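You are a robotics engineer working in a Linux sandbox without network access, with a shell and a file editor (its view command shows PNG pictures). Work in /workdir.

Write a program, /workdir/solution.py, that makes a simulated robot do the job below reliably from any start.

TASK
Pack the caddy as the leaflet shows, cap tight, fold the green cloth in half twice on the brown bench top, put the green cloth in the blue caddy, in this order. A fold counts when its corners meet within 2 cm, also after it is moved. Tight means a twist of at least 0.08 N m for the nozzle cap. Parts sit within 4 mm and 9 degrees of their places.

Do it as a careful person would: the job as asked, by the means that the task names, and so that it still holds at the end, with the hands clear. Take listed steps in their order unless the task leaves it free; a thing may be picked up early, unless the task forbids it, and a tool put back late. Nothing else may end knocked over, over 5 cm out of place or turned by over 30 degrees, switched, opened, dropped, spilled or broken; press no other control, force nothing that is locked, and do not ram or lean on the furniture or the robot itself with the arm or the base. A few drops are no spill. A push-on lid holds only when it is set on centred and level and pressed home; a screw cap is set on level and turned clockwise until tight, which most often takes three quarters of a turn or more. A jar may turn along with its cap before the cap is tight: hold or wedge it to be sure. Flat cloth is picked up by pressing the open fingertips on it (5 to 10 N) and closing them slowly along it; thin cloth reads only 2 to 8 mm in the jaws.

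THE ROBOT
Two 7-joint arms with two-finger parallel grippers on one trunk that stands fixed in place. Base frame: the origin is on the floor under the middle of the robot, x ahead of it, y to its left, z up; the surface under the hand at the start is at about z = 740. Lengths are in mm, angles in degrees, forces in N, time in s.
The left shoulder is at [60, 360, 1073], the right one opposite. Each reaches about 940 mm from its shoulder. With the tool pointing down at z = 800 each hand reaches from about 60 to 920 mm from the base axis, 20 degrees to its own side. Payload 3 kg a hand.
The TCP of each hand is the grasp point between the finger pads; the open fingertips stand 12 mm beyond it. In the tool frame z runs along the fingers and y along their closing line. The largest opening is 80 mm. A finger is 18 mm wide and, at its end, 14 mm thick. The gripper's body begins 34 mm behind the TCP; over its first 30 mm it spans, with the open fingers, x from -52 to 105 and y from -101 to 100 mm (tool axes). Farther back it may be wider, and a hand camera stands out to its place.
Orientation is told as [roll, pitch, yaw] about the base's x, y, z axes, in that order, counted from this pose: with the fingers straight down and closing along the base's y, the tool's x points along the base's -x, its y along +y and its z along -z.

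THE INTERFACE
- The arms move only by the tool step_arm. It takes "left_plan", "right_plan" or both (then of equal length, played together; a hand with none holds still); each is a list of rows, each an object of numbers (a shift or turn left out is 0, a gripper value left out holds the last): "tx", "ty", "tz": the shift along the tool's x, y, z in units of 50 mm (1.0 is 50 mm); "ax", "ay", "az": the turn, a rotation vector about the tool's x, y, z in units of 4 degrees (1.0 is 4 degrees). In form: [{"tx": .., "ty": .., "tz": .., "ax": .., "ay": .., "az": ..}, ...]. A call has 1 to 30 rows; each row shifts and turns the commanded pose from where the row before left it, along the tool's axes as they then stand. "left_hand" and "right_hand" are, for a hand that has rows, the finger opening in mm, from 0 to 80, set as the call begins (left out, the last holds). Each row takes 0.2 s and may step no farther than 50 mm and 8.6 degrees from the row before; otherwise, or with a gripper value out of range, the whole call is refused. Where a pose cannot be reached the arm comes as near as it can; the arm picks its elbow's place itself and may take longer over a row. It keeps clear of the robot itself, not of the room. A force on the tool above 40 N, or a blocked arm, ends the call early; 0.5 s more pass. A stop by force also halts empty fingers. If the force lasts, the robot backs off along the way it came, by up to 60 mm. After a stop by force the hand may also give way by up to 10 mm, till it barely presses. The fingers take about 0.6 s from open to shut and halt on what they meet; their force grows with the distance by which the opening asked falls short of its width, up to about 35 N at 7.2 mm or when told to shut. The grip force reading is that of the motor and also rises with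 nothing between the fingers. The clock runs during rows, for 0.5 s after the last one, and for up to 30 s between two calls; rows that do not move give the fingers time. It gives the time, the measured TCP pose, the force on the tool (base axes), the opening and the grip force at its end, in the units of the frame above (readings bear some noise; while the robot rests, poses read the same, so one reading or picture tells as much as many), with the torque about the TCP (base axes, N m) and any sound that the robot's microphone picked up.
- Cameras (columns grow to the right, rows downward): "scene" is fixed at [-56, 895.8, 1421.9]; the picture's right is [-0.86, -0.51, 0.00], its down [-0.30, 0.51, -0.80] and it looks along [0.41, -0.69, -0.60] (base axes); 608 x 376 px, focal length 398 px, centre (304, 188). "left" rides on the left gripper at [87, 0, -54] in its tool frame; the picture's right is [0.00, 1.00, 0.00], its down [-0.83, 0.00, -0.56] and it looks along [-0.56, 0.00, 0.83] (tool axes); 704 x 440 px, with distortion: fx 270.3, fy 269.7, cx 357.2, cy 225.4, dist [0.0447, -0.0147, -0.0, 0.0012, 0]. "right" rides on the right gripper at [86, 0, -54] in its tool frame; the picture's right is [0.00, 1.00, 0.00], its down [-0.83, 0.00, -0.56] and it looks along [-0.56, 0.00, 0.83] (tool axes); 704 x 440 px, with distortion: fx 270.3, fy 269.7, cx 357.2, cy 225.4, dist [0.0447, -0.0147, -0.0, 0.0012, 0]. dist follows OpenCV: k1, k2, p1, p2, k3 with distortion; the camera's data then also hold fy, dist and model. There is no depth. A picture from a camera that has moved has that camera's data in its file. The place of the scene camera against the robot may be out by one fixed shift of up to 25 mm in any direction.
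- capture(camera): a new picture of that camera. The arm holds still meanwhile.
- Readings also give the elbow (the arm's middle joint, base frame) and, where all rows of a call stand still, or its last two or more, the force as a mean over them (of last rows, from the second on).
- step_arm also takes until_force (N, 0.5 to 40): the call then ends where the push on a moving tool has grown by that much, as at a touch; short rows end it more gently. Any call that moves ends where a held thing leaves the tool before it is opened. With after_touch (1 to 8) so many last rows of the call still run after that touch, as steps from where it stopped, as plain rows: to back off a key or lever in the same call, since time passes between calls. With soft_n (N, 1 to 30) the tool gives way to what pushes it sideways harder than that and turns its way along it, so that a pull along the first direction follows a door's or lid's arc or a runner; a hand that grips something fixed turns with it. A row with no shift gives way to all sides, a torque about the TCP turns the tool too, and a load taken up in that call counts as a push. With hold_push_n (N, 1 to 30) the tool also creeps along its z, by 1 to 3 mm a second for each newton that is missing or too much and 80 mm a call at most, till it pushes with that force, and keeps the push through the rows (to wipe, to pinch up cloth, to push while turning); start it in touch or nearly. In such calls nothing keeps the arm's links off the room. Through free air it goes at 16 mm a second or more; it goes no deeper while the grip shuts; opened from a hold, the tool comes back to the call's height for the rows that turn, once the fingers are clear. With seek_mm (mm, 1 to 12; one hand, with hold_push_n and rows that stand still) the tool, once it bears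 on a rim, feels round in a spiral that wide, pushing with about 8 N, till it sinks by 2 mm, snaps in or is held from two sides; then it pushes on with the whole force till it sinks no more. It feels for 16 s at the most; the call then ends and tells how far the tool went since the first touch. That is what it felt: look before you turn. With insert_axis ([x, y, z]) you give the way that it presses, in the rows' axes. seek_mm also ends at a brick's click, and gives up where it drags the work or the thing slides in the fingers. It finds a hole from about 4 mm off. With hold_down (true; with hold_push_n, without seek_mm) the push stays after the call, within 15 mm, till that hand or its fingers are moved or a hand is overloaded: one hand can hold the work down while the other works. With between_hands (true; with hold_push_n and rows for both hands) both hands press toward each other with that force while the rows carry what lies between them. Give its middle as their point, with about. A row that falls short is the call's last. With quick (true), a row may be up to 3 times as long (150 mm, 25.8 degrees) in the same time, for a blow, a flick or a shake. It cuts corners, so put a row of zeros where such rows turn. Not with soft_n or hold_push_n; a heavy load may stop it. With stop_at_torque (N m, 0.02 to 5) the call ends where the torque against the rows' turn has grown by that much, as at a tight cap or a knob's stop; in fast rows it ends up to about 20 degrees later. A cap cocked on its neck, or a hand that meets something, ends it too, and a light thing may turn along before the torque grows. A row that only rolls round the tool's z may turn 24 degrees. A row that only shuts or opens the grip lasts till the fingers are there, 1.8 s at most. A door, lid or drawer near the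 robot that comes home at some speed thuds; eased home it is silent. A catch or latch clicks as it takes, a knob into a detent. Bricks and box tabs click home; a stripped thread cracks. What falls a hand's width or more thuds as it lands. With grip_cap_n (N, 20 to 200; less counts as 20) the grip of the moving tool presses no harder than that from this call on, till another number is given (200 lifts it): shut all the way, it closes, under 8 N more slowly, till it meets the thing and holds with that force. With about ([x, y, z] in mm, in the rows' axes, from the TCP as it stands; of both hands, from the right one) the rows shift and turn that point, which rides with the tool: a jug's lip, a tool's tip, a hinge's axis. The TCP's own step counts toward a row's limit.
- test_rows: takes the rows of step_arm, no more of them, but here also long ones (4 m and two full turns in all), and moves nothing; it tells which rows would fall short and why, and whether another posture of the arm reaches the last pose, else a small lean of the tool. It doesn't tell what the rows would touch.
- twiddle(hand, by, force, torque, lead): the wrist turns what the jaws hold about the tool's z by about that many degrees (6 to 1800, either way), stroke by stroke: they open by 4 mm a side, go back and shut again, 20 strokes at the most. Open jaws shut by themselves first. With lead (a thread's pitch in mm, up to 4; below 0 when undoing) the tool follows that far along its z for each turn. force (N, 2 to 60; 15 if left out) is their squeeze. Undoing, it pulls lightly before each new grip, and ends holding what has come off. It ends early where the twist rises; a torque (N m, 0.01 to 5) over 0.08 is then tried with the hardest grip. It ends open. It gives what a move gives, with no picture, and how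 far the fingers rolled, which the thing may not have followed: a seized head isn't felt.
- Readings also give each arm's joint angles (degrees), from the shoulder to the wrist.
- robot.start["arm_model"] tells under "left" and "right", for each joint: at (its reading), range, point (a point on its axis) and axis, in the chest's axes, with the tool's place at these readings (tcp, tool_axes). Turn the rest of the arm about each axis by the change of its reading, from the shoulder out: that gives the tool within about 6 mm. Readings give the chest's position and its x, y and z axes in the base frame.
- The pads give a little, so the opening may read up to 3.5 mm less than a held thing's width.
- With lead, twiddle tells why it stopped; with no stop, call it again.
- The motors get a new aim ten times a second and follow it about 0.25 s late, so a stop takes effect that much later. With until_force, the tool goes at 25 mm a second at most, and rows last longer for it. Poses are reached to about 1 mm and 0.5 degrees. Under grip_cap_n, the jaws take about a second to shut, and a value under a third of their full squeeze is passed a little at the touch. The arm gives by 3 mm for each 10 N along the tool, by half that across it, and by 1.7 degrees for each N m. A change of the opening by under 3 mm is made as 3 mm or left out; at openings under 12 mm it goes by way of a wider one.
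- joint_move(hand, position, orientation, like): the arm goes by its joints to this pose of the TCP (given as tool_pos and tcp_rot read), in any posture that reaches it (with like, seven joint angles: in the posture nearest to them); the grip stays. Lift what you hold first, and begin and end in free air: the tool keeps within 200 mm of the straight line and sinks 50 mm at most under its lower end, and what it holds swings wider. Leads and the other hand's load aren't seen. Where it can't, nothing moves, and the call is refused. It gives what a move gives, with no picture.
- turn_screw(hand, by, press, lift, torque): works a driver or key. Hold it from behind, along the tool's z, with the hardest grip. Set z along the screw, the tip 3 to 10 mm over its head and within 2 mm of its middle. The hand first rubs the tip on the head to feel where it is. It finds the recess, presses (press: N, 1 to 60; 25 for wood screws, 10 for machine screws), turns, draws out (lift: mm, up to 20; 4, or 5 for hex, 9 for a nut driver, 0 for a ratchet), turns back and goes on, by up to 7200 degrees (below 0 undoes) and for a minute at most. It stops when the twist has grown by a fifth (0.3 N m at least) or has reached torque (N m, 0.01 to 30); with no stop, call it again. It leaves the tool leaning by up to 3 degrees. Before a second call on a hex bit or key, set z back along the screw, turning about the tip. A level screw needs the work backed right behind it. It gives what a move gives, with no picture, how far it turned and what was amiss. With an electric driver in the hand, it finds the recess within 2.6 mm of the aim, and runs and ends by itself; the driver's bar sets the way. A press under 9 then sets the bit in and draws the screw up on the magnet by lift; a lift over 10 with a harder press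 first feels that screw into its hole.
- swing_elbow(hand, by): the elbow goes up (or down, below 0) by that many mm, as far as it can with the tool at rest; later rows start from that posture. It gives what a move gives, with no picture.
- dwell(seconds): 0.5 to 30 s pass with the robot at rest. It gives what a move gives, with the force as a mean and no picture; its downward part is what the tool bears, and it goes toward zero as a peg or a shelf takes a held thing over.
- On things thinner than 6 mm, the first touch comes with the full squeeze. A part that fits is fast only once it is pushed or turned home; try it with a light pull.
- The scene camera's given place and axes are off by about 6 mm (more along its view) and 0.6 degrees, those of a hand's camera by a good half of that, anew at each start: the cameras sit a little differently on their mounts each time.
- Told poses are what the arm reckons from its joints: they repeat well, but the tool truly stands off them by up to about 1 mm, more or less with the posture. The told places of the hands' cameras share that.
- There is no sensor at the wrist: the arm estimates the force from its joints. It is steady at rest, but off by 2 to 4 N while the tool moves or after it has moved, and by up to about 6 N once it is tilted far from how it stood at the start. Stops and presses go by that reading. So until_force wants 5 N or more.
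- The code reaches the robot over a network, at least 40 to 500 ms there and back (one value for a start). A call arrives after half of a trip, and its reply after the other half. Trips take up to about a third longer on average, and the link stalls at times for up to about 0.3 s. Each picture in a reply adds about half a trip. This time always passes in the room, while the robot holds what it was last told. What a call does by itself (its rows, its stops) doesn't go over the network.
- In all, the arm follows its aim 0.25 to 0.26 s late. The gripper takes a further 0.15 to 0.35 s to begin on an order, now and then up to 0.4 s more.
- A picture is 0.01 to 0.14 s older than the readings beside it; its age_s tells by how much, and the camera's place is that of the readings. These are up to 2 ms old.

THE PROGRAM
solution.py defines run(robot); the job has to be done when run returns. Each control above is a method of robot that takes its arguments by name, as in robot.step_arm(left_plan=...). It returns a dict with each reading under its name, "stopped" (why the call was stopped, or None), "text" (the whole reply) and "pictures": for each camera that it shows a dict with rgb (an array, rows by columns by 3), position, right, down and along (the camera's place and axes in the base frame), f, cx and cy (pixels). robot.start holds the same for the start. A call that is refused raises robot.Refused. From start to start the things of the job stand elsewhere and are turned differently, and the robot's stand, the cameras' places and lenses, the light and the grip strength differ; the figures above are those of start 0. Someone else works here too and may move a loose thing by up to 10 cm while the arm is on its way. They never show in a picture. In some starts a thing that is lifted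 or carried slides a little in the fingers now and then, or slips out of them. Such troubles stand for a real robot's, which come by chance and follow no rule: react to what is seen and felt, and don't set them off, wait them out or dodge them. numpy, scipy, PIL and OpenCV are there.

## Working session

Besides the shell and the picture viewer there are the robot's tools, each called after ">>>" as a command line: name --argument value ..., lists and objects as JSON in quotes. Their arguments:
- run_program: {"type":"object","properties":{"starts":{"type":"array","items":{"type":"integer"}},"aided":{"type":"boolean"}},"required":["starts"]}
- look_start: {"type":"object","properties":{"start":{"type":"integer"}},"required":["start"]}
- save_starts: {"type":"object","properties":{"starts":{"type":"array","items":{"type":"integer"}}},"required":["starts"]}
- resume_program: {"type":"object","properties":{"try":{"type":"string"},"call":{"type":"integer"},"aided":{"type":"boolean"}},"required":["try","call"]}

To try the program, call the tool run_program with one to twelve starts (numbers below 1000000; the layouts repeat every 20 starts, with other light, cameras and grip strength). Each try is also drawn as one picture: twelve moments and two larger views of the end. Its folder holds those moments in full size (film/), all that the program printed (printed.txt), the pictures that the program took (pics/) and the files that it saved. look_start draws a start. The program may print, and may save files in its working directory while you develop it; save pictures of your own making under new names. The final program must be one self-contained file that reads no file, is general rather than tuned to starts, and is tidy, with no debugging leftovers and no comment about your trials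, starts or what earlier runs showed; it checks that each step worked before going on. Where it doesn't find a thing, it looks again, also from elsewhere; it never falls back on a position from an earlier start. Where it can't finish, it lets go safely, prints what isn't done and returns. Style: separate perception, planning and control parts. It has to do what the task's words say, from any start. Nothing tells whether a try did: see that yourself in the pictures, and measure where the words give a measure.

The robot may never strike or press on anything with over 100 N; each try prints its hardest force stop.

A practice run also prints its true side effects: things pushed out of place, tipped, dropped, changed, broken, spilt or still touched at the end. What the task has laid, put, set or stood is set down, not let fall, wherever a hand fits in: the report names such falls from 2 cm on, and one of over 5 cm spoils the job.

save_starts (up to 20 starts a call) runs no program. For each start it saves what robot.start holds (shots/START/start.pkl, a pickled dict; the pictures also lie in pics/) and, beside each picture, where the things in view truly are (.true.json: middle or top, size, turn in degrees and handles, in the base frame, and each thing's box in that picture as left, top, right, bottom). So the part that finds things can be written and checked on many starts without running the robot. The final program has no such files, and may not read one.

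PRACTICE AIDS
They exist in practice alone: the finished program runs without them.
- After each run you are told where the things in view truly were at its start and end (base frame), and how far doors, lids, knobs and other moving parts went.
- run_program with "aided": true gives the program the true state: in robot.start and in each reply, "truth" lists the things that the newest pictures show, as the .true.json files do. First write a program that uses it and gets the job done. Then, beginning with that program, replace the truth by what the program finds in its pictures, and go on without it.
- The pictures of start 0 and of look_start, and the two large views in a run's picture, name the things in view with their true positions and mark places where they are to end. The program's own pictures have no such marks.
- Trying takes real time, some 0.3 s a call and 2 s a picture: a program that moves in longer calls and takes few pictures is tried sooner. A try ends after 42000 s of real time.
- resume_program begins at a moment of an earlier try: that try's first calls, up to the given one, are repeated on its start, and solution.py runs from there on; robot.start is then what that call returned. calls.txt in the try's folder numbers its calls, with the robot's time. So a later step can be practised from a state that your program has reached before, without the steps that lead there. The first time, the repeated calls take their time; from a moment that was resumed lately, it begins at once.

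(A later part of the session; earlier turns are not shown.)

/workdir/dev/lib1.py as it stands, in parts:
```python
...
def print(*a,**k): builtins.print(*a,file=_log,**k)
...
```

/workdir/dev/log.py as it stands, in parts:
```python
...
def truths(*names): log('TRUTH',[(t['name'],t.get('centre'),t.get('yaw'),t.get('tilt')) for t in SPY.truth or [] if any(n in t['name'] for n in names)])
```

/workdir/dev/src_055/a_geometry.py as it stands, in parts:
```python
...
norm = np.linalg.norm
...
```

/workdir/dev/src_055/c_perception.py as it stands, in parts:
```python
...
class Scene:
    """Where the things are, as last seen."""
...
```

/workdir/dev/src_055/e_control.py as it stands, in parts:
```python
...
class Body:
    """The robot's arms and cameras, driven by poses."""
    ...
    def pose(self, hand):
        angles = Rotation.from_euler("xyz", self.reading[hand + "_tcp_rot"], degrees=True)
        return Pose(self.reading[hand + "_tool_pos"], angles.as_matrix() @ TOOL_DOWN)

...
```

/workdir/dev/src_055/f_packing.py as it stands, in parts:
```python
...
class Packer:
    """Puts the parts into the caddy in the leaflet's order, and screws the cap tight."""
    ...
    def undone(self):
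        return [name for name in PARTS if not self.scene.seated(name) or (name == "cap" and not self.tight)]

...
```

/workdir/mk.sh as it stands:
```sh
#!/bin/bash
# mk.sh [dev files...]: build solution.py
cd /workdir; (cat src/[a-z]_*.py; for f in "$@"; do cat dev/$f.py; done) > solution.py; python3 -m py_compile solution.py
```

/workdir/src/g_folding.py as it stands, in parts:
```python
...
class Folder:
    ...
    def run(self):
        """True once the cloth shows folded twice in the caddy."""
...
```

```bash
cd /workdir; cat dev/log.py dev/xc.py dev/x24.py dev/x22.py dev/ld.py src/z_run.py dev/stl.sh; cat dev/x21.py
```

```text
# ---------------- dev: logging
import os,re,time,pickle,builtins,traceback,sys
np.set_printoptions(precision=1,suppress=True,linewidth=220)
_log=open('log.txt','a',buffering=1); T0=time.time()
def log(*a): builtins.print(*a,file=_log)
def start_no():
    m=re.search(r'start(\d+)',os.getcwd()); return int(m.group(1)) if m else -1
def where(): return '>'.join(f.name for f in traceback.extract_stack() if f.filename==__file__ and f.name not in ('where','run','wrapped','call','move','go','__call__','<lambda>','traced','_run'))
def ps(T): return '%s/%s'%(np.round(T.p,1),np.round([heading(T.R[:,0]) if T.R[2,2]>.7 else heading(T.R[:,2]),np.degrees(np.arccos(np.clip(T.R[2,2],-1,1)))],1)) if T is not None else 'None'
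class Spy:
    def __init__(s,r): s.r=r; s.start=dict(r.start); s.start.setdefault('arm_model',pickle.load(open('/workdir/shots/0/start.pkl','rb'))['arm_model']); s.Refused=r.Refused; s.n=0; s.k=0; s.last=r.start; s.truth=r.start.get('truth'); globals()['SPY']=s
    def __getattr__(s,name):
        def wrapped(**kw):
            try: r=getattr(s.r,name)(**kw)
            except s.r.Refused as e: log('   REFUSED',name,e); raise
            s.n+=1; s.truth=r.get('truth',s.truth)
            if name=='capture':
                cam=kw['camera']; pic=dict(r['pictures'][cam]); pic['rgb']=cv2.imencode('.png',pic['rgb'])[1]
                pickle.dump(dict(pic=pic,cam=cam,where=where(),truth=s.truth,name=globals().get('NOW'),reading={k:v for k,v in s.last.items() if k not in('pictures','truth')},mount=[(m.p,m.R) for m in [BODY.mounts.get(cam,Pose())]][0],scene={k:(v.p,v.R) for k,v in SCENE.poses.items()}),open('v%03d.pkl'%s.k,'wb'))
                log('   #%d pic v%03d'%(s.n,s.k),where()); s.k+=1; return r
            s.last=r; hs=[h for h in HANDS if h+'_plan' in kw or kw.get('hand')==h]
            ex=[l for l in r['text'].split('\n') if l and not re.match(r'(left_|right_|time|chest|left joints|right joints|stops so far|stopped: None)',l)]
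            log('   #%d %s t%.0f(%d)'%(s.n,name[:5],r['time'],time.time()-T0),where().split('>')[-1],{k:v for k,v in kw.items() if k in('until_force','hold_push_n','seek_mm')} or '',*['%s %s %s F%s w%s q%s'%(h[0],r[h+'_tool_pos'],r[h+'_tcp_rot'],r[h+'_ft_force'],r[h+'_grip_width'],np.round(r[h+'_joint angles']).astype(int).tolist()) for h in hs],ex or '')
            return r
        return wrapped
def trace(owner,name,show=None,before=None):
    f=owner[name] if isinstance(owner,dict) else getattr(owner,name)
    def traced(*a,**k):
        if before: before(*a,**k)
        t=time.process_time()
        try: r=f(*a,**k)
        except Exception as e: log('!!',name,type(e).__name__,e); raise
        if show: log(name,show(r,*a,**k),'[%.1fs]'%(time.process_time()-t))
        return r
    if isinstance(owner,dict): owner[name]=traced
    else: setattr(owner,name,traced)
TN={'bottle':'square bottle','cap':'nozzle cap','brush':'round brush','pencil':'flat pencil','first pad':'clamp pad','second pad':'clamp pad','caddy':'blue caddy','leaflet':'leaflet'}
def tru(name,pose):
    if not SPY.truth or name not in TN or pose is None: return ''
    c=pose@(PARTS[name].middle if name in PARTS else UP*21); ts=[t for t in SPY.truth if t['name']==TN[name] and 'centre' in t]
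    if not ts: return 'unseen'
    t=min(ts,key=lambda t:norm(c-t['centre'])); return 'err %s true %s yaw %s tilt %s'%(c-t['centre'],t['centre'],t['yaw'],t['tilt'])
dd=lambda T:'(%d,%d)'%(wrap(heading(T.R[:,1])-90),round(np.degrees(np.arctan2(-T.R[2,0],-T.R[2,2]))))
def show_plan(r,*a,**k): return 'NONE' if not r else 'n%d c%.0f w%.0f/%d %s %s rows %s'%(len(r),r[0].cost,r[0].grasp.width,r[0].pick.opening,dd(r[0].pick.tool),dd(r[0].place.tool),r[0].route.by_rows)
G=globals()
trace(PartPlanner,'direct',show_plan); trace(PartPlanner,'aside',show_plan)
trace(Scene,'refit',lambda r,s,n,*a,**k:'%s %s q%.2f %s'%(n,ps(r[0]),r[1],tru(n,r[0])))
trace(G,'refine_grasp',lambda r,v,p,g,e:'d %s %s'%((r.pose.inverse()@g.pose).p,tru(NOW,v.tool@r.pose.inverse())))
trace(G,'calibrate',lambda r,*a:'%s %s %s q%.2f'%(r[0].p,np.round(rotation_vector(r[0].R),2).tolist(),ps(r[1]),r[2]))
trace(Packer,'take',None,lambda s,n,t:(G.update(NOW=n),log('== TAKE',n)))
trace(Finder,'enter',lambda r,s,n,p,q,least=0:'%s %s q%.2f %s'%(n,ps(p),q,tru(n,p) if n in PARTS else ''))
trace(Packer,'recover',None,lambda s,t:log('== RECOVER',t))
trace(Body,'__init__',None,lambda s,r:G.update(BODY=s)); trace(Scene,'__init__',None,lambda s:G.update(SCENE=s))
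_run=run
def run(robot):
    try: _run(Spy(robot))
    except Exception: log(traceback.format_exc()); builtins.print('CRASH',traceback.format_exc()[-200:])
def restore(run,k,body,scene):
    d=pickle.load(open('/workdir/runs/%s/v%03d.pkl'%(run,k),'rb')); body.mounts[d['cam']]=Pose(*d['mount']); scene.poses.update({n:Pose(*v) for n,v in d['scene'].items()})
def truths(*names): log('TRUTH',[(t['name'],t.get('centre'),t.get('yaw'),t.get('tilt')) for t in SPY.truth or [] if any(n in t['name'] for n in names)])

# ---------------- dev: cloth only
def own():
    t=[t for t in SPY.truth or [] if t['name']=='green cloth']
    return np.array(t[0]['own_corners']) if t else None
def spr(c): return round(norm(c[:,None]-c[None],axis=2).max(),1)
def show_cloth(c,F):
    o=own(); 
    if o is None: return 'size %s'%c.size
    e=[(p-o[norm(flat(o)-p,axis=1).argmin()])[:2].round().astype(int).tolist() for p in c.corners.values() if norm(flat(o)-p,axis=1).min()<30]
    s='size %s full %.2f centre %s head %.1f err %s own %s'%(c.size,c.fullness,c.centre[:2],heading(c.ahead),e,o.round().astype(int).tolist())
    if c.measures(STRIP): s+=' FOLD1 %s'%[(o[i]-o[j])[:2].round().astype(int).tolist() for i in range(4) for j in range(4) if norm(o[i]-o[j])<100 and o[i,2]>o[j,2]]
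    if c.measures(PACKET): i=np.argsort(o[:,2]); s+=' SPREAD %s %s'%(spr(o),(o[i]-o[i[0]])[1:].round().astype(int).tolist())
    return s
def sd(d,k): return 'NONE' if not d else 'c%.0f n%d %s '%(d[0].cost,len(d),np.round(d[0].label) if d[0].label else '')+' '.join('%s%.0f%s%s'%(h[0],r.cost,dd(r.way[k]),r.way[k].p.round().astype(int)) for h,r in d[0].routes.items())
trace(Folder,'find_cloth',show_cloth)
trace(Folder,'prepare',lambda r,F:'%s err %s'%(F.bench,np.array(F.bench)-F.scene.poses['caddy'].p[:2]-(-175,645)))
trace(Folder,'far_corners',lambda r,F:'%s own %s'%(r,own().round().astype(int).tolist()))
trace(Folder,'clamp',lambda r,F,c,d:'w %s own %s'%([F.body.opening(h) for h in HANDS],own().round().astype(int).tolist()))
trace(ClothPlanner,'first_fold',lambda r,*a,**k:sd(r,2)); trace(ClothPlanner,'second_fold',lambda r,*a,**k:sd(r,9)); trace(ClothPlanner,'stowing',lambda r,*a,**k:sd(r,12))
trace(ClothPlanner,'shoves',lambda s,*a:'NONE' if not s else 'c%.0f %s %s->%s to %s %.0f'%(s[0].cost,s[0].hand,dd(s[0].route.way[1]),dd(s[0].route.way[-1]),s[0].after.p.round(),heading(s[0].after.R[:,0])))
trace(Folder,'recover',None,lambda s:log('== RECOVER'))
def _run(robot):
    body,scene=Body(robot),Scene(); P,F=Packer(body,scene),Folder(body,scene)
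    ok=P.run(); print('PACKED',ok,P.undone()); log('== PACKED',ok); truths('bottle','cap','brush','pencil','pad','caddy')
    rec=F.recover
    def stop():
        rec(); G['NT']=G.get('NT',0)+1
        if NT>=4: raise SystemExit
    F.recover=stop
    try: print('RESULT',F.run(),spr(own()))
    except SystemExit: print('gave up')
# corner traces
def st(tag):
    o=own()
    if o is None or spr(o)>110: return
    if 'IDX' not in G: G['IDX']=np.argsort(o[:,2])
    i=IDX; log('ST',tag,'L1',o[i[0]].round().astype(int).tolist(),(o[i[1:]]-o[i[0]]).round().astype(int).tolist(),spr(o))
_move=Body.move
def move(s,*a,**k):
    try: return _move(s,*a,**k)
    finally:
        w=where().split('>')
        if not {'reach','enter','park'}&set(w): st('>'.join(w[-2:]))
Body.move=move
import glob,pickle,os,sys,time
for _f in sorted(glob.glob('/workdir/src/[a-y]_*.py')): exec(compile(open(_f).read(),_f,'exec'))
np.set_printoptions(precision=2,suppress=True,linewidth=200)
def load(f): return pickle.load(open(f,'rb'))
def draw(view,items,scale=3,crop=True,pad=15):
    im=cv2.resize(view.rgb[...,::-1].clip(0,255).astype(np.uint8),None,fx=scale,fy=scale,interpolation=cv2.INTER_CUBIC); allp=[]
    for shape,pose in items:
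        e=shape.visible_edges(pose.inverse()@view.pose.p); P=pose@e.points; P=P[view.shows(P)] if len(P) else P
        if not len(P): continue
        px=view.pixels(P); allp.append(px)
        for u in (px+.5)*scale-.5: cv2.circle(im,tuple(int(round(a*8)) for a in u),8,(0,255,0),-1,cv2.LINE_AA,3)
    if crop and allp:
        a=np.vstack(allp); lo=np.maximum(a.min(0)-pad,0)*scale; hi=(a.max(0)+pad)*scale; im=im[int(lo[1]):int(hi[1]),int(lo[0]):int(hi[0])]
    return im
def sheet(ims,cols,size=None,f='/workdir/dev/v.png'):
    w,h=size or (max(i.shape[1] for i in ims),max(i.shape[0] for i in ims)); out=np.zeros((-(-len(ims)//cols)*h,cols*w,3),np.uint8)
    for k,i in enumerate(ims):
        s=min(w/i.shape[1],h/i.shape[0]); i=cv2.resize(i,(min(w,int(i.shape[1]*s)),min(h,int(i.shape[0]*s))),interpolation=cv2.INTER_AREA if s<1 else cv2.INTER_CUBIC) if size else i
        out[k//cols*h:k//cols*h+i.shape[0],k%cols*w:k%cols*w+i.shape[1]]=i
    cv2.imwrite(f,out)
def rec(f):
    d=load(f); d['pic']['rgb']=cv2.imdecode(d['pic']['rgb'],1); r=d['reading']; h=d['cam']
    if h in HANDS:
        d['tool']=Pose(r[h+'_tool_pos'],Rotation.from_euler('xyz',r[h+'_tcp_rot'],degrees=True).as_matrix()@TOOL_DOWN)
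        d['view']=View(d['pic'],Pose(*d['mount']),d['tool'],r[h+'_grip_width'])
    else: d['view']=View(d['pic'])
    d['scene']={k:Pose(*v) for k,v in d['scene'].items()}; return d


def run(robot):
    body, scene = Body(robot), Scene()
    packer, folder = Packer(body, scene), Folder(body, scene)
    if not packer.run():
        print("Not done: packing the caddy (" + ", ".join(packer.undone()) + "), folding the cloth, stowing it.")
    elif not folder.run():
        print("Not done:", "folding the cloth, stowing it." if folder.folds < 2 else "stowing the cloth.")
    else:
        print("Done.")
    for hand in HANDS:
        with contextlib.suppress(Trouble):
            body.park(hand)
#!/bin/bash
# stl.sh RUN : corner offsets at: landing, after fold 2, at the clamp, before release, end
for d in /workdir/runs/$1*; do python3 - $d <<'P'
import sys,re
L=open(sys.argv[1]+'/log.txt').read().split('\n'); S=[l for l in L if l.startswith('ST ')]
def last(tag,k=-1):
    s=[l for l in S if l.split()[1]==tag]
    return re.sub(r'\s+','',s[k].split('] ',1)[1].rsplit(' ',1)[0])[1:-1]+' '+s[k].split()[-1] if s else '-'
def l1(tag,k): 
    s=[l for l in S if l.split()[1]==tag]; return [int(v) for v in re.findall(r'-?\d+',s[k].split('L1')[1])[:2]] if s else [0,0]
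a,b=l1('step>fold_strip',0),l1('step>fold_strip',-1)
f2=[l for l in L if l.startswith('second_fold')]; lean=re.findall(r',-(\d+)\)',f2[-1]) if f2 else ''
print(sys.argv[1].split('start')[1],*lean,'drag',b[0]-a[0],b[1]-a[1],'F2',last('step>fold_strip'),'| CL',last('clamp>grip'),'w',*[re.search(r'\[(.*?)\]',l).group(1).replace(', ','/') for l in L if l.startswith('clamp w')],'| END',last('stow>play'),'sh',sum(l.startswith('shoves') for l in L))
P
done
# fold-2 release variants
V=start_no()//20%4; LEAN=(45,57,57)[start_no()//80%3]
FOLD_LEANS={'right':(LEAN,),'left':(LEAN,)}
def st(tag,b):
    o=own(); i=np.argsort(o[:,2]) if tag!='end' else G['IDX']; G['IDX']=G.get('IDX',i); i=IDX
    log('ST',tag,'tcp',(b.pose('right').p-o[i[0]]).round().astype(int).tolist(),'L1',o[i[0]].round().astype(int).tolist(),(o[i[1:]]-o[i[0]]).round().astype(int).tolist(),spr(o))
def let_go(s,on):
    b=s.body; log('ST variant',V,LEAN); b.look('right'); st('land',b); a=dict(b.aim); ax=np.cross(UP,on)
    def mv(tag,x,z,t=0,**k): b.move({h:[Pose(a[h].p+on*x+UP*z,turn(ax,-t)@a[h].R)] for h in HANDS},length=12,**k); st(tag,b)
    if V==0: b.grip(HANDS,18,rest=1); st('open',b); mv('w1',25,0,5); mv('w2',50,0,10); mv('up',50,30,10)
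    if V==1: b.grip(HANDS,18,rest=1); st('open',b); mv('w1',12,10,5); mv('w2',45,16,10); mv('up',50,40,10)
    if V==2: mv('turn',0,0,-13); b.grip(HANDS,64,rest=2); st('open',b); mv('up',0,40,-13)
    if V==3: mv('turn',0,0,-13); b.grip(HANDS,24,rest=1); st('open',b); mv('w1',12,6,-13); b.grip(HANDS,60,rest=1); st('open',b); mv('w2',40,22,-13)
    b.move({h:[Pose(a[h].p+UP*130,a[h].R)] for h in HANDS},length=25); st('end',b); b.look('right')
    raise SystemExit
Folder.let_go=let_go
```

```bash
cd /workdir; cat src/c_sight.py | head -5; head -20 dev/x25.py; cat dev/aid.py | head -30; cat runs/057_start800/printed.txt; sed -n 25,60p runs/057_start800/calls.txt | tr '\n' ';'; ls runs/057_start800/pics | head -40
```

```text
Bench = namedtuple("Bench", "near left")


_grip=Body.grip
def reach(s,h,o): s.move({h:[s.aim[h]]},opening=o,rest=1)
def grip(s,hands,opening,*a,**k):
    if opening==FOLD_OPENING and len(hands)==2: reach(s,'left' if start_no()<760 else 'right',opening)
    return _grip(s,hands,opening,*a,**k)
Body.grip=grip
# ---------------- dev: truth stubs
def true_pose(t,part):
    c=np.array(t['centre']); R=turn(UP,t['yaw']+90) if t['tilt']<45 else turn(UP,t['yaw'])@turn(Y,90)
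    return Pose(c-R@part.middle,R)
def find_things(scene,views,packed):
    T={(t['name'],tuple(t.get('centre',()))):t for t in SPY.start['truth'] if t['name']=='leaflet'}
    for k in range(SPY.k-5,SPY.k):
        for t in pickle.load(open('v%03d.pkl'%k,'rb'))['truth']: T[t['name'],tuple(t.get('centre',()))]=t
    scene.poses['rack']=scene.poses['caddy']+(-32,-210,0); scene.poses['leaflet']=scene.poses['caddy']+(277,36,0); done=set()
    for name,part in PARTS.items():
        key=min((k for k in T if k[0]==TN[name] and k not in done),key=lambda k:-k[1][0]); done.add(key); scene.poses[name]=true_pose(T[key],part)
    for k,t in T.items():
        if k[0]=='leaflet': scene.poses['leaflet']=Pose((k[1][0],k[1][1],740),turn(UP,t['yaw']+90))@Pose((-96.5,0,0))
    for name in scene.poses:
        if name!='caddy': scene.refit(name,views)
Packing: the fingers did not close on the cap
Packing: the hand finds no way to take the cap
Packing: the hand finds no way to take the cap
Packing: the hand finds no way to take the cap
Packing: the fingers did not close on the cap
Packing: the fingers did not close on the cap
Packing: the hand finds no way to take the cap
Packing: the hand finds no way to take the cap
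Not done: packing the caddy (cap, brush, pencil, first pad, second pad), folding the cloth, stowing it.
25 73.0 s capture;26 74.8 s step_arm;27 77.6 s step_arm;28 79.8 s step_arm;29 81.4 s step_arm;30 83.0 s step_arm;31 83.3 s capture;32 85.0 s step_arm;33 87.1 s step_arm;34 116.4 s step_arm;35 122.0 s joint_move;36 124.5 s step_arm;37 124.8 s capture;38 127.2 s step_arm;39 127.5 s capture;40 130.0 s step_arm;41 132.3 s step_arm;42 134.1 s step_arm;43 135.3 s step_arm;44 137.1 s step_arm;45 138.9 s step_arm;46 140.3 s step_arm;47 141.4 s step_arm;48 147.0 s joint_move;49 148.4 s step_arm;50 148.7 s capture;51 151.2 s step_arm;52 151.5 s capture;53 153.7 s step_arm;54 154.0 s capture;55 158.6 s step_arm;56 158.9 s capture;57 160.9 s step_arm;58 161.2 s capture;59 192.4 s step_arm;60 195.7 s step_arm;000_left.json
000_left.png
000_right.json
000_right.png
000_scene.json
000_scene.png
005_right.json
005_right.png
007_right.json
007_right.png
010_right.json
010_right.png
012_right.json
012_right.png
015_right.json
015_right.png
019_right.json
019_right.png
022_right.json
022_right.png
029_right.json
029_right.png
032_right.json
032_right.png
040_right.json
040_right.png
048_right.json
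048_right.png
050_right.json
050_right.png
064_right.json
064_right.png
066_right.json
066_right.png
068_right.json
068_right.png
071_right.json
071_right.png
073_right.json
073_right.png
```

```bash
cd /workdir; cat > dev/x26.py <<'E'

# ---------------- dev: packing only, with the truth of the part in hand after each call
def now_truth():
    n=G.get('NOW')
    if not n or not SPY.truth: return ''
    p=BODY.pose('right').p; ts=[t for t in SPY.truth if t['name']==TN[n] and 'centre' in t]
    if not ts: return ''
    t=min(ts,key=lambda t:norm(p-t['centre'])); return '      T %s %s yaw %s tilt %s'%(n,t['centre'],t['yaw'],t['tilt']) if norm(p-t['centre'])<130 else ''
_call=Body.call
def call(s,*a,**k):
    try: return _call(s,*a,**k)
    finally:
        t=now_truth()
        if t: log(t)
Body.call=call
def _run(robot):
    body,scene=Body(robot),Scene(); P=Packer(body,scene); rec=P.recover
    def stop(t):
        rec(t); G['NT']=G.get('NT',0)+1
        if NT>=4: raise SystemExit
    P.recover=stop
    try: ok=P.run()
    except SystemExit: ok=False
    print('PACKED',ok,P.undone()); log('== PACKED',ok); truths('bottle','cap','brush','pencil','pad','caddy')
E
./mk.sh log x26
```

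```text
(no output)
```

>>> run_program --starts '[800,809,814,816,819,810]' --aided true

```text
start 800: the program ran to its end; ended at 448 s after 179 calls; force stops 0; side effects: none; picture: runs/058_start800/film.png
truly, at the start (base frame, mm): square bottle middle [740.0, -323.0, 795.0], turned -169.0 degrees; round brush middle [453.0, -270.0, 808.0], turned -90.0 degrees; flat pencil middle [407.0, -270.0, 806.0], turned -90.0 degrees; clamp pad middle [301.0, -324.0, 770.0], turned -11.0 degrees; clamp pad middle [603.0, -280.0, 770.0], turned -74.0 degrees; nozzle cap middle [601.0, -163.0, 755.0], turned -84.0 degrees; green cloth middle [484.0, 323.0, 741.0], its own corners [[299.0, 512.0, 741.0], [262.0, 192.0, 741.0], [662.0, 142.0, 741.0], [698.0, 461.0, 741.0]], 100% lying open; brown bench top top [595.0, 135.0, 740.0], turned -90.0 degrees; blue caddy top [420.0, -25.0, 746.0], turned -90.0 degrees; tip block middle [562.0, -391.0, 760.0], turned -90.0 degrees; leaflet middle [793.0, -25.0, 873.0], turned -90.0 degrees; blue caddy middle [420.0, -60.0, 761.0], turned -90.0 degrees; root block middle [578.0, -465.0, 757.0], turned -90.0 degrees; green rib middle [371.0, -372.0, 761.0], turned -90.0 degrees; black rib middle [366.0, -409.0, 761.0], turned -90.0 degrees; hinge bracket middle [548.0, -520.0, 754.0], turned -90.0 degrees
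truly, at the end (base frame, mm): square bottle middle [512.0, -170.0, 801.0], turned -91.0 degrees; round brush middle [456.0, -170.0, 809.0], turned 60.0 degrees; flat pencil middle [411.0, -170.0, 807.0], turned -90.0 degrees; clamp pad middle [369.0, -171.0, 776.0], turned 90.0 degrees; clamp pad middle [324.0, -170.0, 776.0], turned -90.0 degrees; nozzle cap middle [512.0, -170.0, 862.0], turned 120.0 degrees; green cloth middle [484.0, 323.0, 741.0], its own corners [[299.0, 512.0, 741.0], [262.0, 192.0, 741.0], [662.0, 142.0, 741.0], [698.0, 461.0, 741.0]], 100% lying open; brown bench top top [595.0, 135.0, 740.0], turned -90.0 degrees; blue caddy top [419.0, -25.0, 746.0], turned -90.0 degrees; clamp screw middle [587.0, 648.0, 831.0], turned -90.0 degrees; clamp screw middle [587.0, 723.0, 831.0], turned -90.0 degrees; green rib middle [371.0, -372.0, 761.0], turned -90.0 degrees; black rib middle [366.0, -409.0, 761.0], turned -90.0 degrees; tip block middle [562.0, -391.0, 760.0], turned -90.0 degrees; upright c-clamp middle [571.0, 648.0, 793.0], turned -90.0 degrees; red rib middle [376.0, -446.0, 761.0], turned -90.0 degrees
PACKED True []

start 809: the program ran to its end; ended at 426 s after 181 calls; force stops 0; side effects: none; picture: runs/058_start809/film.png
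truly, at the start (base frame, mm): square bottle middle [748.0, -347.0, 795.0], turned 155.0 degrees; round brush middle [553.0, -420.0, 808.0], turned -90.0 degrees; flat pencil middle [507.0, -420.0, 806.0], turned -90.0 degrees; clamp pad middle [674.0, -438.0, 770.0], turned 41.0 degrees; clamp pad middle [361.0, -397.0, 770.0], turned 22.0 degrees; nozzle cap middle [616.0, -399.0, 755.0], turned -90.0 degrees; green cloth middle [574.0, 139.0, 741.0], its own corners [[383.0, 322.0, 741.0], [356.0, 2.0, 741.0], [757.0, -37.0, 741.0], [784.0, 284.0, 741.0]], 100% lying open; brown bench top top [695.0, -15.0, 740.0], turned -90.0 degrees; blue caddy top [520.0, -175.0, 746.0], turned -90.0 degrees; blue caddy middle [520.0, -210.0, 761.0], turned -90.0 degrees; green rib middle [471.0, -522.0, 761.0], turned -90.0 degrees; black rib middle [466.0, -559.0, 761.0], turned -90.0 degrees; red rib middle [476.0, -596.0, 761.0], turned -90.0 degrees; tip block middle [662.0, -541.0, 760.0], turned -90.0 degrees; blue rib middle [469.0, -633.0, 761.0], turned -90.0 degrees; white rib middle [464.0, -670.0, 761.0], turned -90.0 degrees
truly, at the end (base frame, mm): square bottle middle [613.0, -320.0, 801.0], turned 90.0 degrees; round brush middle [556.0, -319.0, 809.0], turned -149.0 degrees; flat pencil middle [513.0, -319.0, 807.0], turned -90.0 degrees; clamp pad middle [470.0, -319.0, 776.0], turned 90.0 degrees; clamp pad middle [426.0, -320.0, 776.0], turned 90.0 degrees; nozzle cap middle [613.0, -320.0, 862.0], turned 133.0 degrees; green cloth middle [574.0, 139.0, 741.0], its own corners [[383.0, 322.0, 741.0], [356.0, 2.0, 741.0], [757.0, -37.0, 741.0], [784.0, 284.0, 741.0]], 100% lying open; brown bench top top [695.0, -15.0, 740.0], turned -90.0 degrees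; blue caddy top [520.0, -175.0, 746.0], turned -90.0 degrees; green rib middle [471.0, -522.0, 761.0], turned -90.0 degrees; black rib middle [466.0, -559.0, 761.0], turned -90.0 degrees; tip block middle [662.0, -541.0, 760.0], turned -90.0 degrees; red rib middle [476.0, -596.0, 761.0], turned -90.0 degrees; blue rib middle [469.0, -633.0, 761.0], turned -90.0 degrees; root block middle [678.0, -615.0, 757.0], turned -90.0 degrees; locating dowel middle [411.0, 620.0, 765.0], turned -90.0 degrees
PACKED True []

start 814: the program ran to its end; ended at 369 s after 178 calls; force stops 0; side effects: none; picture: runs/058_start814/film.png
truly, at the start (base frame, mm): square bottle middle [821.0, -322.0, 795.0], turned -71.0 degrees; round brush middle [653.0, -370.0, 808.0], turned -90.0 degrees; flat pencil middle [607.0, -370.0, 806.0], turned -90.0 degrees; clamp pad middle [641.0, -408.0, 770.0], turned 3.0 degrees; clamp pad middle [469.0, -349.0, 770.0], turned 117.0 degrees; nozzle cap middle [748.0, -378.0, 755.0], turned -21.0 degrees; green cloth middle [668.0, 198.0, 741.0], its own corners [[478.0, 382.0, 741.0], [449.0, 62.0, 741.0], [850.0, 22.0, 741.0], [879.0, 342.0, 741.0]], 100% lying open; brown bench top top [795.0, 35.0, 740.0], turned -90.0 degrees; blue caddy top [620.0, -125.0, 746.0], turned -90.0 degrees; green rib middle [571.0, -472.0, 761.0], turned -90.0 degrees; blue caddy middle [620.0, -160.0, 761.0], turned -90.0 degrees; black rib middle [566.0, -509.0, 761.0], turned -90.0 degrees; red rib middle [577.0, -546.0, 761.0], turned -90.0 degrees; tip block middle [763.0, -490.0, 760.0], turned -90.0 degrees; blue rib middle [569.0, -583.0, 761.0], turned -90.0 degrees; white rib middle [564.0, -620.0, 761.0], turned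 -90.0 degrees
truly, at the end (base frame, mm): square bottle middle [713.0, -271.0, 801.0], turned -90.0 degrees; round brush middle [656.0, -271.0, 809.0], turned -150.0 degrees; flat pencil middle [613.0, -270.0, 807.0], turned -90.0 degrees; clamp pad middle [525.0, -271.0, 776.0], turned -90.0 degrees; clamp pad middle [570.0, -270.0, 776.0], turned -91.0 degrees; nozzle cap middle [713.0, -271.0, 862.0], turned 135.0 degrees; green cloth middle [668.0, 198.0, 741.0], its own corners [[478.0, 382.0, 741.0], [449.0, 62.0, 741.0], [850.0, 22.0, 741.0], [879.0, 342.0, 741.0]], 100% lying open; brown bench top top [795.0, 35.0, 740.0], turned -90.0 degrees; blue caddy top [620.0, -125.0, 746.0], turned -90.0 degrees; green rib middle [571.0, -472.0, 761.0], turned -90.0 degrees; black rib middle [566.0, -509.0, 761.0], turned -90.0 degrees; tip block middle [763.0, -490.0, 760.0], turned -90.0 degrees; red rib middle [577.0, -546.0, 761.0], turned -90.0 degrees; locating dowel middle [511.0, 670.0, 765.0], turned -90.0 degrees; blue rib middle [569.0, -583.0, 761.0], turned -90.0 degrees; root block middle [778.0, -565.0, 757.0], turned -90.0 degrees
Packing: the cap is not where it was
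PACKED True []

start 816: the program ran to its end; ended at 346 s after 162 calls; force stops 0; side effects: none; picture: runs/058_start816/film.png
truly, at the start (base frame, mm): square bottle middle [673.0, -192.0, 795.0], turned -25.0 degrees; round brush middle [503.0, -320.0, 808.0], turned -90.0 degrees; flat pencil middle [457.0, -320.0, 806.0], turned -90.0 degrees; clamp pad middle [613.0, -337.0, 770.0], turned -174.0 degrees; clamp pad middle [517.0, -368.0, 770.0], turned -24.0 degrees; nozzle cap middle [699.0, -264.0, 755.0], turned 116.0 degrees; green cloth middle [539.0, 328.0, 741.0], its own corners [[309.0, 459.0, 741.0], [361.0, 142.0, 741.0], [759.0, 203.0, 741.0], [707.0, 520.0, 741.0]], 100% lying open; brown bench top top [645.0, 85.0, 740.0], turned -90.0 degrees; blue caddy top [470.0, -75.0, 746.0], turned -90.0 degrees; blue caddy middle [470.0, -110.0, 761.0], turned -90.0 degrees; tip block middle [613.0, -440.0, 760.0], turned -90.0 degrees; green rib middle [421.0, -422.0, 761.0], turned -90.0 degrees; black rib middle [416.0, -459.0, 761.0], turned -90.0 degrees; root block middle [628.0, -515.0, 757.0], turned -90.0 degrees; red rib middle [427.0, -496.0, 761.0], turned -90.0 degrees; leaflet middle [868.0, -82.0, 873.0], turned -89.0 degrees
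truly, at the end (base frame, mm): square bottle middle [564.0, -220.0, 801.0], turned -89.0 degrees; round brush middle [507.0, -219.0, 809.0], turned 60.0 degrees; flat pencil middle [464.0, -221.0, 807.0], turned -90.0 degrees; clamp pad middle [421.0, -221.0, 776.0], turned -90.0 degrees; clamp pad middle [375.0, -221.0, 776.0], turned -91.0 degrees; nozzle cap middle [564.0, -220.0, 862.0], turned -29.0 degrees; green cloth middle [539.0, 328.0, 741.0], its own corners [[309.0, 459.0, 741.0], [361.0, 142.0, 741.0], [759.0, 203.0, 741.0], [707.0, 520.0, 741.0]], 100% lying open; brown bench top top [645.0, 85.0, 740.0], turned -90.0 degrees; blue caddy top [470.0, -75.0, 746.0], turned -90.0 degrees; green rib middle [421.0, -422.0, 761.0], turned -90.0 degrees; clamp screw middle [637.0, 673.0, 831.0], turned -90.0 degrees; black rib middle [416.0, -459.0, 761.0], turned -90.0 degrees; tip block middle [613.0, -440.0, 760.0], turned -90.0 degrees; clamp screw middle [637.0, 598.0, 831.0], turned -90.0 degrees; red rib middle [427.0, -496.0, 761.0], turned -90.0 degrees; blue rib middle [419.0, -533.0, 761.0], turned -90.0 degrees
PACKED True []

start 819: the program ran to its end; ended at 620 s after 289 calls; force stops 0; side effects: none; picture: runs/058_start819/film.png
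truly, at the start (base frame, mm): square bottle middle [735.0, -359.0, 795.0], turned -120.0 degrees; round brush middle [553.0, -370.0, 808.0], turned -90.0 degrees; flat pencil middle [507.0, -370.0, 806.0], turned -90.0 degrees; clamp pad middle [727.0, -295.0, 770.0], turned -18.0 degrees; clamp pad middle [383.0, -422.0, 770.0], turned 156.0 degrees; nozzle cap middle [561.0, -421.0, 755.0], turned -34.0 degrees; green cloth middle [621.0, 231.0, 741.0], its own corners [[408.0, 387.0, 741.0], [424.0, 66.0, 741.0], [826.0, 81.0, 741.0], [810.0, 402.0, 741.0]], 100% lying open; brown bench top top [695.0, 35.0, 740.0], turned -90.0 degrees; blue caddy top [520.0, -125.0, 746.0], turned -90.0 degrees; green rib middle [471.0, -472.0, 761.0], turned -90.0 degrees; black rib middle [466.0, -509.0, 761.0], turned -90.0 degrees; red rib middle [476.0, -546.0, 761.0], turned -90.0 degrees; tip block middle [662.0, -491.0, 760.0], turned -90.0 degrees; blue rib middle [469.0, -583.0, 761.0], turned -90.0 degrees; white rib middle [464.0, -620.0, 761.0], turned -90.0 degrees; blue caddy middle [520.0, -160.0, 761.0], turned -90.0 degrees
truly, at the end (base frame, mm): square bottle middle [613.0, -270.0, 801.0], turned 180.0 degrees; round brush middle [557.0, -269.0, 809.0], turned 0.0 degrees; flat pencil middle [513.0, -270.0, 807.0], turned -90.0 degrees; clamp pad middle [470.0, -269.0, 776.0], turned -90.0 degrees; clamp pad middle [426.0, -270.0, 776.0], turned 90.0 degrees; nozzle cap middle [613.0, -270.0, 862.0], turned -60.0 degrees; green cloth middle [621.0, 231.0, 741.0], its own corners [[408.0, 387.0, 741.0], [424.0, 66.0, 741.0], [826.0, 81.0, 741.0], [810.0, 402.0, 741.0]], 100% lying open; brown bench top top [695.0, 35.0, 740.0], turned -90.0 degrees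; blue caddy top [520.0, -125.0, 746.0], turned -90.0 degrees; green rib middle [471.0, -472.0, 761.0], turned -90.0 degrees; tip block middle [662.0, -491.0, 760.0], turned -90.0 degrees; black rib middle [466.0, -509.0, 761.0], turned -90.0 degrees; red rib middle [476.0, -546.0, 761.0], turned -90.0 degrees; blue rib middle [469.0, -583.0, 761.0], turned -90.0 degrees; locating dowel middle [411.0, 670.0, 765.0], turned -90.0 degrees; root block middle [678.0, -565.0, 757.0], turned -90.0 degrees
Packing: the fingers did not close on the cap
Packing: the held thing left the fingers
PACKED True []

start 810: the program ran to its end; ended at 441 s after 183 calls; force stops 1, the hardest at 40 N; side effects: none; picture: runs/058_start810/film.png
truly, at the start (base frame, mm): square bottle middle [793.0, -409.0, 795.0], turned -164.0 degrees; round brush middle [603.0, -420.0, 808.0], turned -90.0 degrees; flat pencil middle [557.0, -420.0, 806.0], turned -90.0 degrees; clamp pad middle [431.0, -381.0, 770.0], turned 11.0 degrees; clamp pad middle [415.0, -442.0, 770.0], turned -144.0 degrees; nozzle cap middle [712.0, -468.0, 755.0], turned 66.0 degrees; green cloth middle [608.0, 156.0, 741.0], its own corners [[399.0, 318.0, 741.0], [406.0, -4.0, 741.0], [809.0, 1.0, 741.0], [801.0, 322.0, 741.0]], 100% lying open; brown bench top top [745.0, -15.0, 740.0], turned -90.0 degrees; blue caddy top [570.0, -175.0, 746.0], turned -90.0 degrees; white rib middle [514.0, -670.0, 761.0], turned -90.0 degrees; yellow rib middle [524.0, -707.0, 761.0], turned -90.0 degrees; blue rib middle [519.0, -633.0, 761.0], turned -90.0 degrees; red rib middle [527.0, -596.0, 761.0], turned -90.0 degrees; black rib middle [516.0, -559.0, 761.0], turned -90.0 degrees;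 main spar middle [445.0, -950.0, 758.0], turned -90.0 degrees; green rib middle [521.0, -522.0, 761.0], turned -90.0 degrees
truly, at the end (base frame, mm): square bottle middle [662.0, -319.0, 801.0], turned 179.0 degrees; round brush middle [606.0, -320.0, 809.0], turned 60.0 degrees; flat pencil middle [562.0, -321.0, 807.0], turned -90.0 degrees; clamp pad middle [474.0, -321.0, 776.0], turned 90.0 degrees; clamp pad middle [520.0, -319.0, 776.0], turned 90.0 degrees; nozzle cap middle [662.0, -319.0, 862.0], turned 134.0 degrees; green cloth middle [608.0, 156.0, 741.0], its own corners [[399.0, 318.0, 741.0], [406.0, -4.0, 741.0], [809.0, 1.0, 741.0], [801.0, 322.0, 741.0]], 100% lying open; brown bench top top [745.0, -15.0, 740.0], turned -90.0 degrees; blue caddy top [570.0, -175.0, 746.0], turned -90.0 degrees; green rib middle [521.0, -522.0, 761.0], turned -90.0 degrees; black rib middle [516.0, -559.0, 761.0], turned -90.0 degrees; tip block middle [713.0, -540.0, 760.0], turned -90.0 degrees; red rib middle [527.0, -596.0, 761.0], turned -90.0 degrees; blue rib middle [519.0, -633.0, 761.0], turned -90.0 degrees; locating dowel middle [461.0, 620.0, 765.0], turned -90.0 degrees; root block middle [728.0, -615.0, 757.0], turned -90.0 degrees
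PACKED True []
```

```bash
cd /workdir; grep -n -B28 -A6 "RECOVER" runs/058_start819/log.txt | cut -c1-260
```

```text
100-   #49 step_ t114(361) let_go  r [613.9, -240.9, 857.8] [0.2, 39.9, 89.9] F[0.4, 0.7, -1.5] w53.1 q[4, 32, 20, 110, -50, 70, -36] 
101-      T bottle [614.0, -269.0, 801.0] yaw 180.0 tilt 0
102-   #50 pic v013 step>insert>let_go>look
103-   #51 step_ t115(365) withdraw  r [614.1, -241.3, 919.8] [0.2, 39.8, 90.0] F[-0.7, 1.5, -1.7] w53.1 q[4, 25, 21, 110, -47, 74, -41] 
104-      T bottle [614.0, -269.0, 801.0] yaw 180.0 tilt 0
105-   #52 step_ t117(370) withdraw  r [580.6, -241.9, 1050.1] [0.2, 39.8, 90.0] F[1.1, 0.6, -1.5] w53.1 q[3, 9, 23, 113, -39, 82, -50] 
106-refit bottle [ 614.9 -269.4  744.3]/[89.9  0.7] q0.70 err [ 0.8  0.3 -1.7] true [614.0, -269.0, 801.0] yaw 180.0 tilt 0 [0.0s]
107-direct NONE [0.1s]
108-aside n4 c23 w25/39 (90,0) (93,0) rows True [14.2s]
109-== TAKE cap
110-   #53 step_ t139(435) enter  r [551.7, -416.5, 1050.1] [-0.1, 0.0, 89.6] F[0.2, 0.2, 1.0] w53.1 q[-12, -8, 5, 131, 1, 57, -97] 
111-   #54 step_ t142(444) take  r [551.0, -416.9, 844.7] [-0.1, 0.0, 89.6] F[0.4, 0.7, 0.1] w38.9 q[-11, 15, 4, 139, -2, 27, -95] 
112-      T cap [561.0, -421.0, 755.0] yaw -34.0 tilt 90
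113-   #55 pic v014 step>set_aside>take>sight>look
114-refit cap [ 544.6 -409.8  753.4]/[-33.8  90. ] q0.81 err [ 0.2  0.  -1.6] true [561.0, -421.0, 755.0] yaw -34.0 tilt 90 [0.0s]
115-refit cap [ 544.6 -409.8  753.4]/[-33.8  90. ] q0.81 err [ 0.2  0.  -1.6] true [561.0, -421.0, 755.0] yaw -34.0 tilt 90 [0.0s]
116-   #56 step_ t144(449) take {'until_force': 12} r [551.0, -417.3, 809.7] [0.0, 0.0, 90.1] F[0.0, 0.8, 1.0] w38.9 q[-13, 20, 6, 138, -5, 22, -93] 
117-      T cap [561.0, -421.0, 755.0] yaw -34.0 tilt 90
118-   #57 pic v015 step>set_aside>take>sight>look
119-refit cap [ 544.5 -409.8  753.5]/[-33.9  90. ] q0.80 err [ 0.1  0.  -1.5] true [561.0, -421.0, 755.0] yaw -34.0 tilt 90 [0.0s]
120-refit cap [ 544.5 -409.8  753.5]/[-33.9  90. ] q0.79 err [ 0.1  0.  -1.5] true [561.0, -421.0, 755.0] yaw -34.0 tilt 90 [0.0s]
121-   #58 step_ t147(454) take {'until_force': 12} r [551.0, -416.2, 774.4] [0.0, 0.0, 90.1] F[0.4, 1.5, 2.0] w38.9 q[-12, 26, 5, 137, -7, 18, -92] 
122-      T cap [561.0, -421.0, 755.0] yaw -34.0 tilt 90
123-   #59 step_ t148(459) grip  r [550.9, -416.1, 774.4] [0.0, 0.0, 90.1] F[0.2, 1.4, 2.1] w16.5 q[-12, 26, 5, 137, -7, 18, -92] 
124-      T cap [562.0, -418.0, 755.0] yaw -44.0 tilt 92
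125-   #60 step_ t150(462) grip  r [550.9, -416.1, 774.4] [0.0, 0.0, 90.1] F[0.4, 1.4, 2.0] w38.6 q[-12, 26, 5, 137, -7, 18, -92] 
126-      T cap [561.0, -421.0, 754.0] yaw -90.0 tilt 90
127-!! take Trouble the fingers did not close on the cap
128:== RECOVER the fingers did not close on the cap
129-   #61 step_ t151(464) withdraw  r [550.9, -415.9, 819.4] [-0.1, 0.0, 90.1] F[0.2, 0.9, -0.9] w38.6 q[-14, 19, 6, 138, -5, 23, -93] 
130-      T cap [561.0, -421.0, 754.0] yaw -90.0 tilt 90
131-   #62 step_ t152(466) withdraw  r [550.7, -415.7, 917.8] [0.0, 0.0, 90.1] F[-1.1, -0.5, -0.7] w38.6 q[-15, 5, 8, 138, -1, 37, -96] 
132-   #63 step_ t154(470) withdraw  r [551.1, -415.9, 1050.6] [-0.1, 0.0, 90.2] F[-0.1, 1.5, -0.8] w38.6 q[-14, -8, 8, 131, 1, 57, -98] 
133-   #64 step_ t156(473) grip  r [551.1, -416.0, 1050.7] [0.0, 0.0, 90.2] F[0.1, 1.3, -0.6] w79.9 q[-14, -8, 8, 131, 1, 57, -98] 
134-   #65 step_ t159(478) enter  r [544.8, -151.4, 1138.2] [-0.1, 33.4, -0.5] F[-0.3, 1.1, 0.4] w79.9 q[1, 17, 21, 86, 7, 109, 24] 
--
251-   #123 step_ t341(966) let_go  r [613.5, -269.3, 903.8] [-0.3, -0.1, 55.5] F[-0.8, 1.3, -0.6] w45.2 q[13, 16, -3, 125, 1, 39, -47] 
252-      T cap [613.0, -270.0, 862.0] yaw -60.0 tilt 0
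253-   #124 pic v031 step>tighten>let_go>look
254-   #125 step_ t342(970) withdraw  r [613.6, -269.5, 917.2] [-0.3, -0.1, 55.5] F[-1.3, 0.2, -1.4] w45.2 q[13, 14, -3, 125, 1, 41, -47] 
255-      T cap [613.0, -270.0, 862.0] yaw -60.0 tilt 0
256-   #126 step_ t344(975) withdraw  r [581.5, -269.2, 1050.4] [-0.4, -0.1, 55.5] F[-0.6, 1.3, 0.1] w45.2 q[13, -2, -3, 124, 0, 58, -45] 
257-refit cap [ 613.8 -269.6  841.5]/[0.  0.2] q0.86 err [ 0.8  0.3 -0.5] true [613.0, -270.0, 862.0] yaw -60.0 tilt 0 [0.0s]
258-direct NONE [0.1s]
259-aside n4 c30 w14/21 (80,-15) (80,-15) rows True [5.3s]
260-== TAKE brush
261-   #127 step_ t352(997) enter  r [570.1, -116.8, 1050.8] [0.0, 14.9, 80.3] F[-0.7, -0.3, 0.3] w45.2 q[23, 9, 7, 108, -13, 72, -46] 
262-   #128 step_ t354(1002) take  r [610.4, -117.0, 837.9] [0.0, 14.9, 80.3] F[-0.3, 0.8, 0.1] w21.1 q[24, 32, 3, 108, -18, 50, -42] 
263-      T brush [607.0, -126.0, 756.0] yaw 5.0 tilt 88
264-   #129 pic v032 step>set_aside>take>sight>look
265-refit brush [608.1 -63.1 752.9]/[-90.5  88.5] q0.75 err [ 0.5 -0.1 -1.4] true [607.0, -126.0, 756.0] yaw 5.0 tilt 88 [0.0s]
266-refit brush [608.1 -63.1 752.9]/[-90.5  88.5] q0.75 err [ 0.5 -0.1 -1.4] true [607.0, -126.0, 756.0] yaw 5.0 tilt 88 [0.0s]
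267-   #130 step_ t356(1009) take {'until_force': 12} r [608.0, -125.1, 803.8] [0.0, 14.8, 80.3] F[-0.4, 1.0, 1.2] w21.1 q[24, 35, 2, 109, -18, 46, -41] 
268-      T brush [607.0, -126.0, 756.0] yaw 5.0 tilt 88
269-   #131 pic v033 step>set_aside>take>sight>look
270-refit brush [608.1 -62.7 752.9]/[-90.4  88.5] q0.68 err [ 0.6  0.3 -1.5] true [607.0, -126.0, 756.0] yaw 5.0 tilt 88 [0.0s]
271-refit brush [608.1 -62.7 752.9]/[-90.4  88.5] q0.68 err [ 0.6  0.3 -1.5] true [607.0, -126.0, 756.0] yaw 5.0 tilt 88 [0.0s]
272-   #132 step_ t358(1017) take {'until_force': 12} r [606.7, -134.3, 770.1] [0.1, 15.3, 79.9] F[-0.1, 0.7, 2.9] w21.1 q[24, 39, 1, 108, -20, 43, -40] 
273-      T brush [607.0, -126.0, 756.0] yaw 5.0 tilt 88
274-   #133 step_ t360(1025) grip  r [607.7, -133.8, 773.1] [0.0, 15.2, 79.9] F[0.0, 0.7, 5.3] w12.5 q[24, 39, 1, 108, -19, 43, -40] 
275-      T brush [609.0, -127.0, 756.0] yaw -5.0 tilt 88
276-   #134 step_ t361(1029) take  r [606.4, -134.8, 785.5] [0.1, 15.3, 79.9] F[0.1, 0.3, -1.2] w0.0 q[23, 37, 2, 109, -19, 44, -40] ['stopped in row 3 (right hand): the held thing left the tool; the commanded pose is now the measured one']
277-      T brush [618.0, -128.0, 756.0] yaw -6.0 tilt 88
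278-!! take Slipped the held thing left the fingers
279:== RECOVER the held thing left the fingers
280-   #135 step_ t363(1035) grip  r [606.4, -134.9, 785.2] [0.1, 15.3, 79.9] F[0.0, 0.4, -1.3] w11.9 q[23, 37, 2, 109, -19, 44, -40] 
281-      T brush [618.0, -128.0, 756.0] yaw -6.0 tilt 88
282-   #136 step_ t364(1037) withdraw  r [607.7, -123.2, 828.7] [0.1, 15.3, 79.9] F[0.0, 0.4, -0.2] w11.9 q[24, 33, 3, 109, -18, 49, -41] 
283-      T brush [618.0, -128.0, 756.0] yaw -6.0 tilt 88
284-   #137 step_ t365(1040) withdraw  r [608.4, -123.5, 918.7] [0.1, 15.3, 79.9] F[-0.9, 1.3, -0.7] w11.9 q[23, 24, 4, 108, -16, 59, -44] 
285-   #138 step_ t367(1042) withdraw  r [570.5, -123.1, 1049.4] [0.2, 15.3, 79.9] F[-0.7, 0.8, -0.6] w11.9 q[23, 9, 6, 109, -13, 72, -46] 
```

```bash
cd /workdir; grep -n -B16 -A3 "RECOVER" runs/058_start814/log.txt | cut -c1-260
```

```text
87-refit cap [ 720.  -371.6  753. ]/[-20.5  90. ] q0.00 err [-63.2  -5.6  -1. ] true [802.0, -373.0, 754.0] yaw 68.0 tilt 90 [0.0s]
88-refit cap [ 724.5 -371.2  753. ]/[-20.4  90. ] q0.00 err [-58.7  -5.2  -1. ] true [802.0, -373.0, 754.0] yaw 68.0 tilt 90 [0.0s]
89-refit cap [ 729.6 -371.2  753. ]/[-20.4  90. ] q0.00 err [-53.7  -5.1  -1. ] true [802.0, -373.0, 754.0] yaw 68.0 tilt 90 [0.0s]
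90-refit cap [ 734.1 -370.8  753. ]/[-20.4  90. ] q0.00 err [-49.2  -4.8  -1. ] true [802.0, -373.0, 754.0] yaw 68.0 tilt 90 [0.0s]
91-refit cap [ 741.7 -369.5  753. ]/[-18.8  90. ] q0.02 err [-41.4  -3.   -1. ] true [802.0, -373.0, 754.0] yaw 68.0 tilt 90 [0.0s]
92-refit cap [ 719.6 -366.2  753. ]/[-20.4  90. ] q0.00 err [-63.7  -0.1  -1. ] true [802.0, -373.0, 754.0] yaw 68.0 tilt 90 [0.0s]
93-refit cap [ 724.  -365.9  753. ]/[-20.4  90. ] q0.00 err [-59.3   0.1  -1. ] true [802.0, -373.0, 754.0] yaw 68.0 tilt 90 [0.0s]
94-refit cap [ 731.2 -366.8  753. ]/[-20.4  90. ] q0.00 err [-52.1  -0.8  -1. ] true [802.0, -373.0, 754.0] yaw 68.0 tilt 90 [0.0s]
95-refit cap [ 734.1 -366.   753. ]/[-20.4  90. ] q0.00 err [-49.2  -0.   -1. ] true [802.0, -373.0, 754.0] yaw 68.0 tilt 90 [0.0s]
96-refit cap [ 738.8 -365.7  753. ]/[-20.3  90. ] q0.01 err [-44.5   0.4  -1. ] true [802.0, -373.0, 754.0] yaw 68.0 tilt 90 [0.0s]
97-refit cap [ 719.6 -361.2  753. ]/[-20.4  90. ] q0.00 err [-63.7   4.9  -1. ] true [802.0, -373.0, 754.0] yaw 68.0 tilt 90 [0.0s]
98-refit cap [ 724.6 -361.2  753. ]/[-20.4  90. ] q0.00 err [-58.7   4.9  -1. ] true [802.0, -373.0, 754.0] yaw 68.0 tilt 90 [0.0s]
99-refit cap [ 729.6 -361.2  753. ]/[-20.4  90. ] q0.00 err [-53.7   4.9  -1. ] true [802.0, -373.0, 754.0] yaw 68.0 tilt 90 [0.0s]
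100-refit cap [ 738.  -362.6  753. ]/[-20.4  90. ] q0.02 err [-45.2   3.4  -1. ] true [802.0, -373.0, 754.0] yaw 68.0 tilt 90 [0.0s]
101-refit cap [ 739.1 -360.   753. ]/[-19.3  90. ] q0.02 err [-44.    6.4  -1. ] true [802.0, -373.0, 754.0] yaw 68.0 tilt 90 [0.0s]
102-!! take Trouble the cap is not where it was
103:== RECOVER the cap is not where it was
104-   #38 step_ t80(227) withdraw  r [737.6, -375.3, 866.9] [0.2, -0.1, 159.8] F[1.8, 0.1, 1.3] w48.0 q[-15, 38, 16, 96, -13, 48, -153] 
105-      T cap [802.0, -373.0, 754.0] yaw 68.0 tilt 90
106-   #39 step_ t81(230) withdraw  r [737.8, -374.8, 915.9] [0.2, -0.1, 159.8] F[1.8, -1.1, 0.2] w48.0 q[-16, 33, 17, 96, -12, 53, -154] 
```

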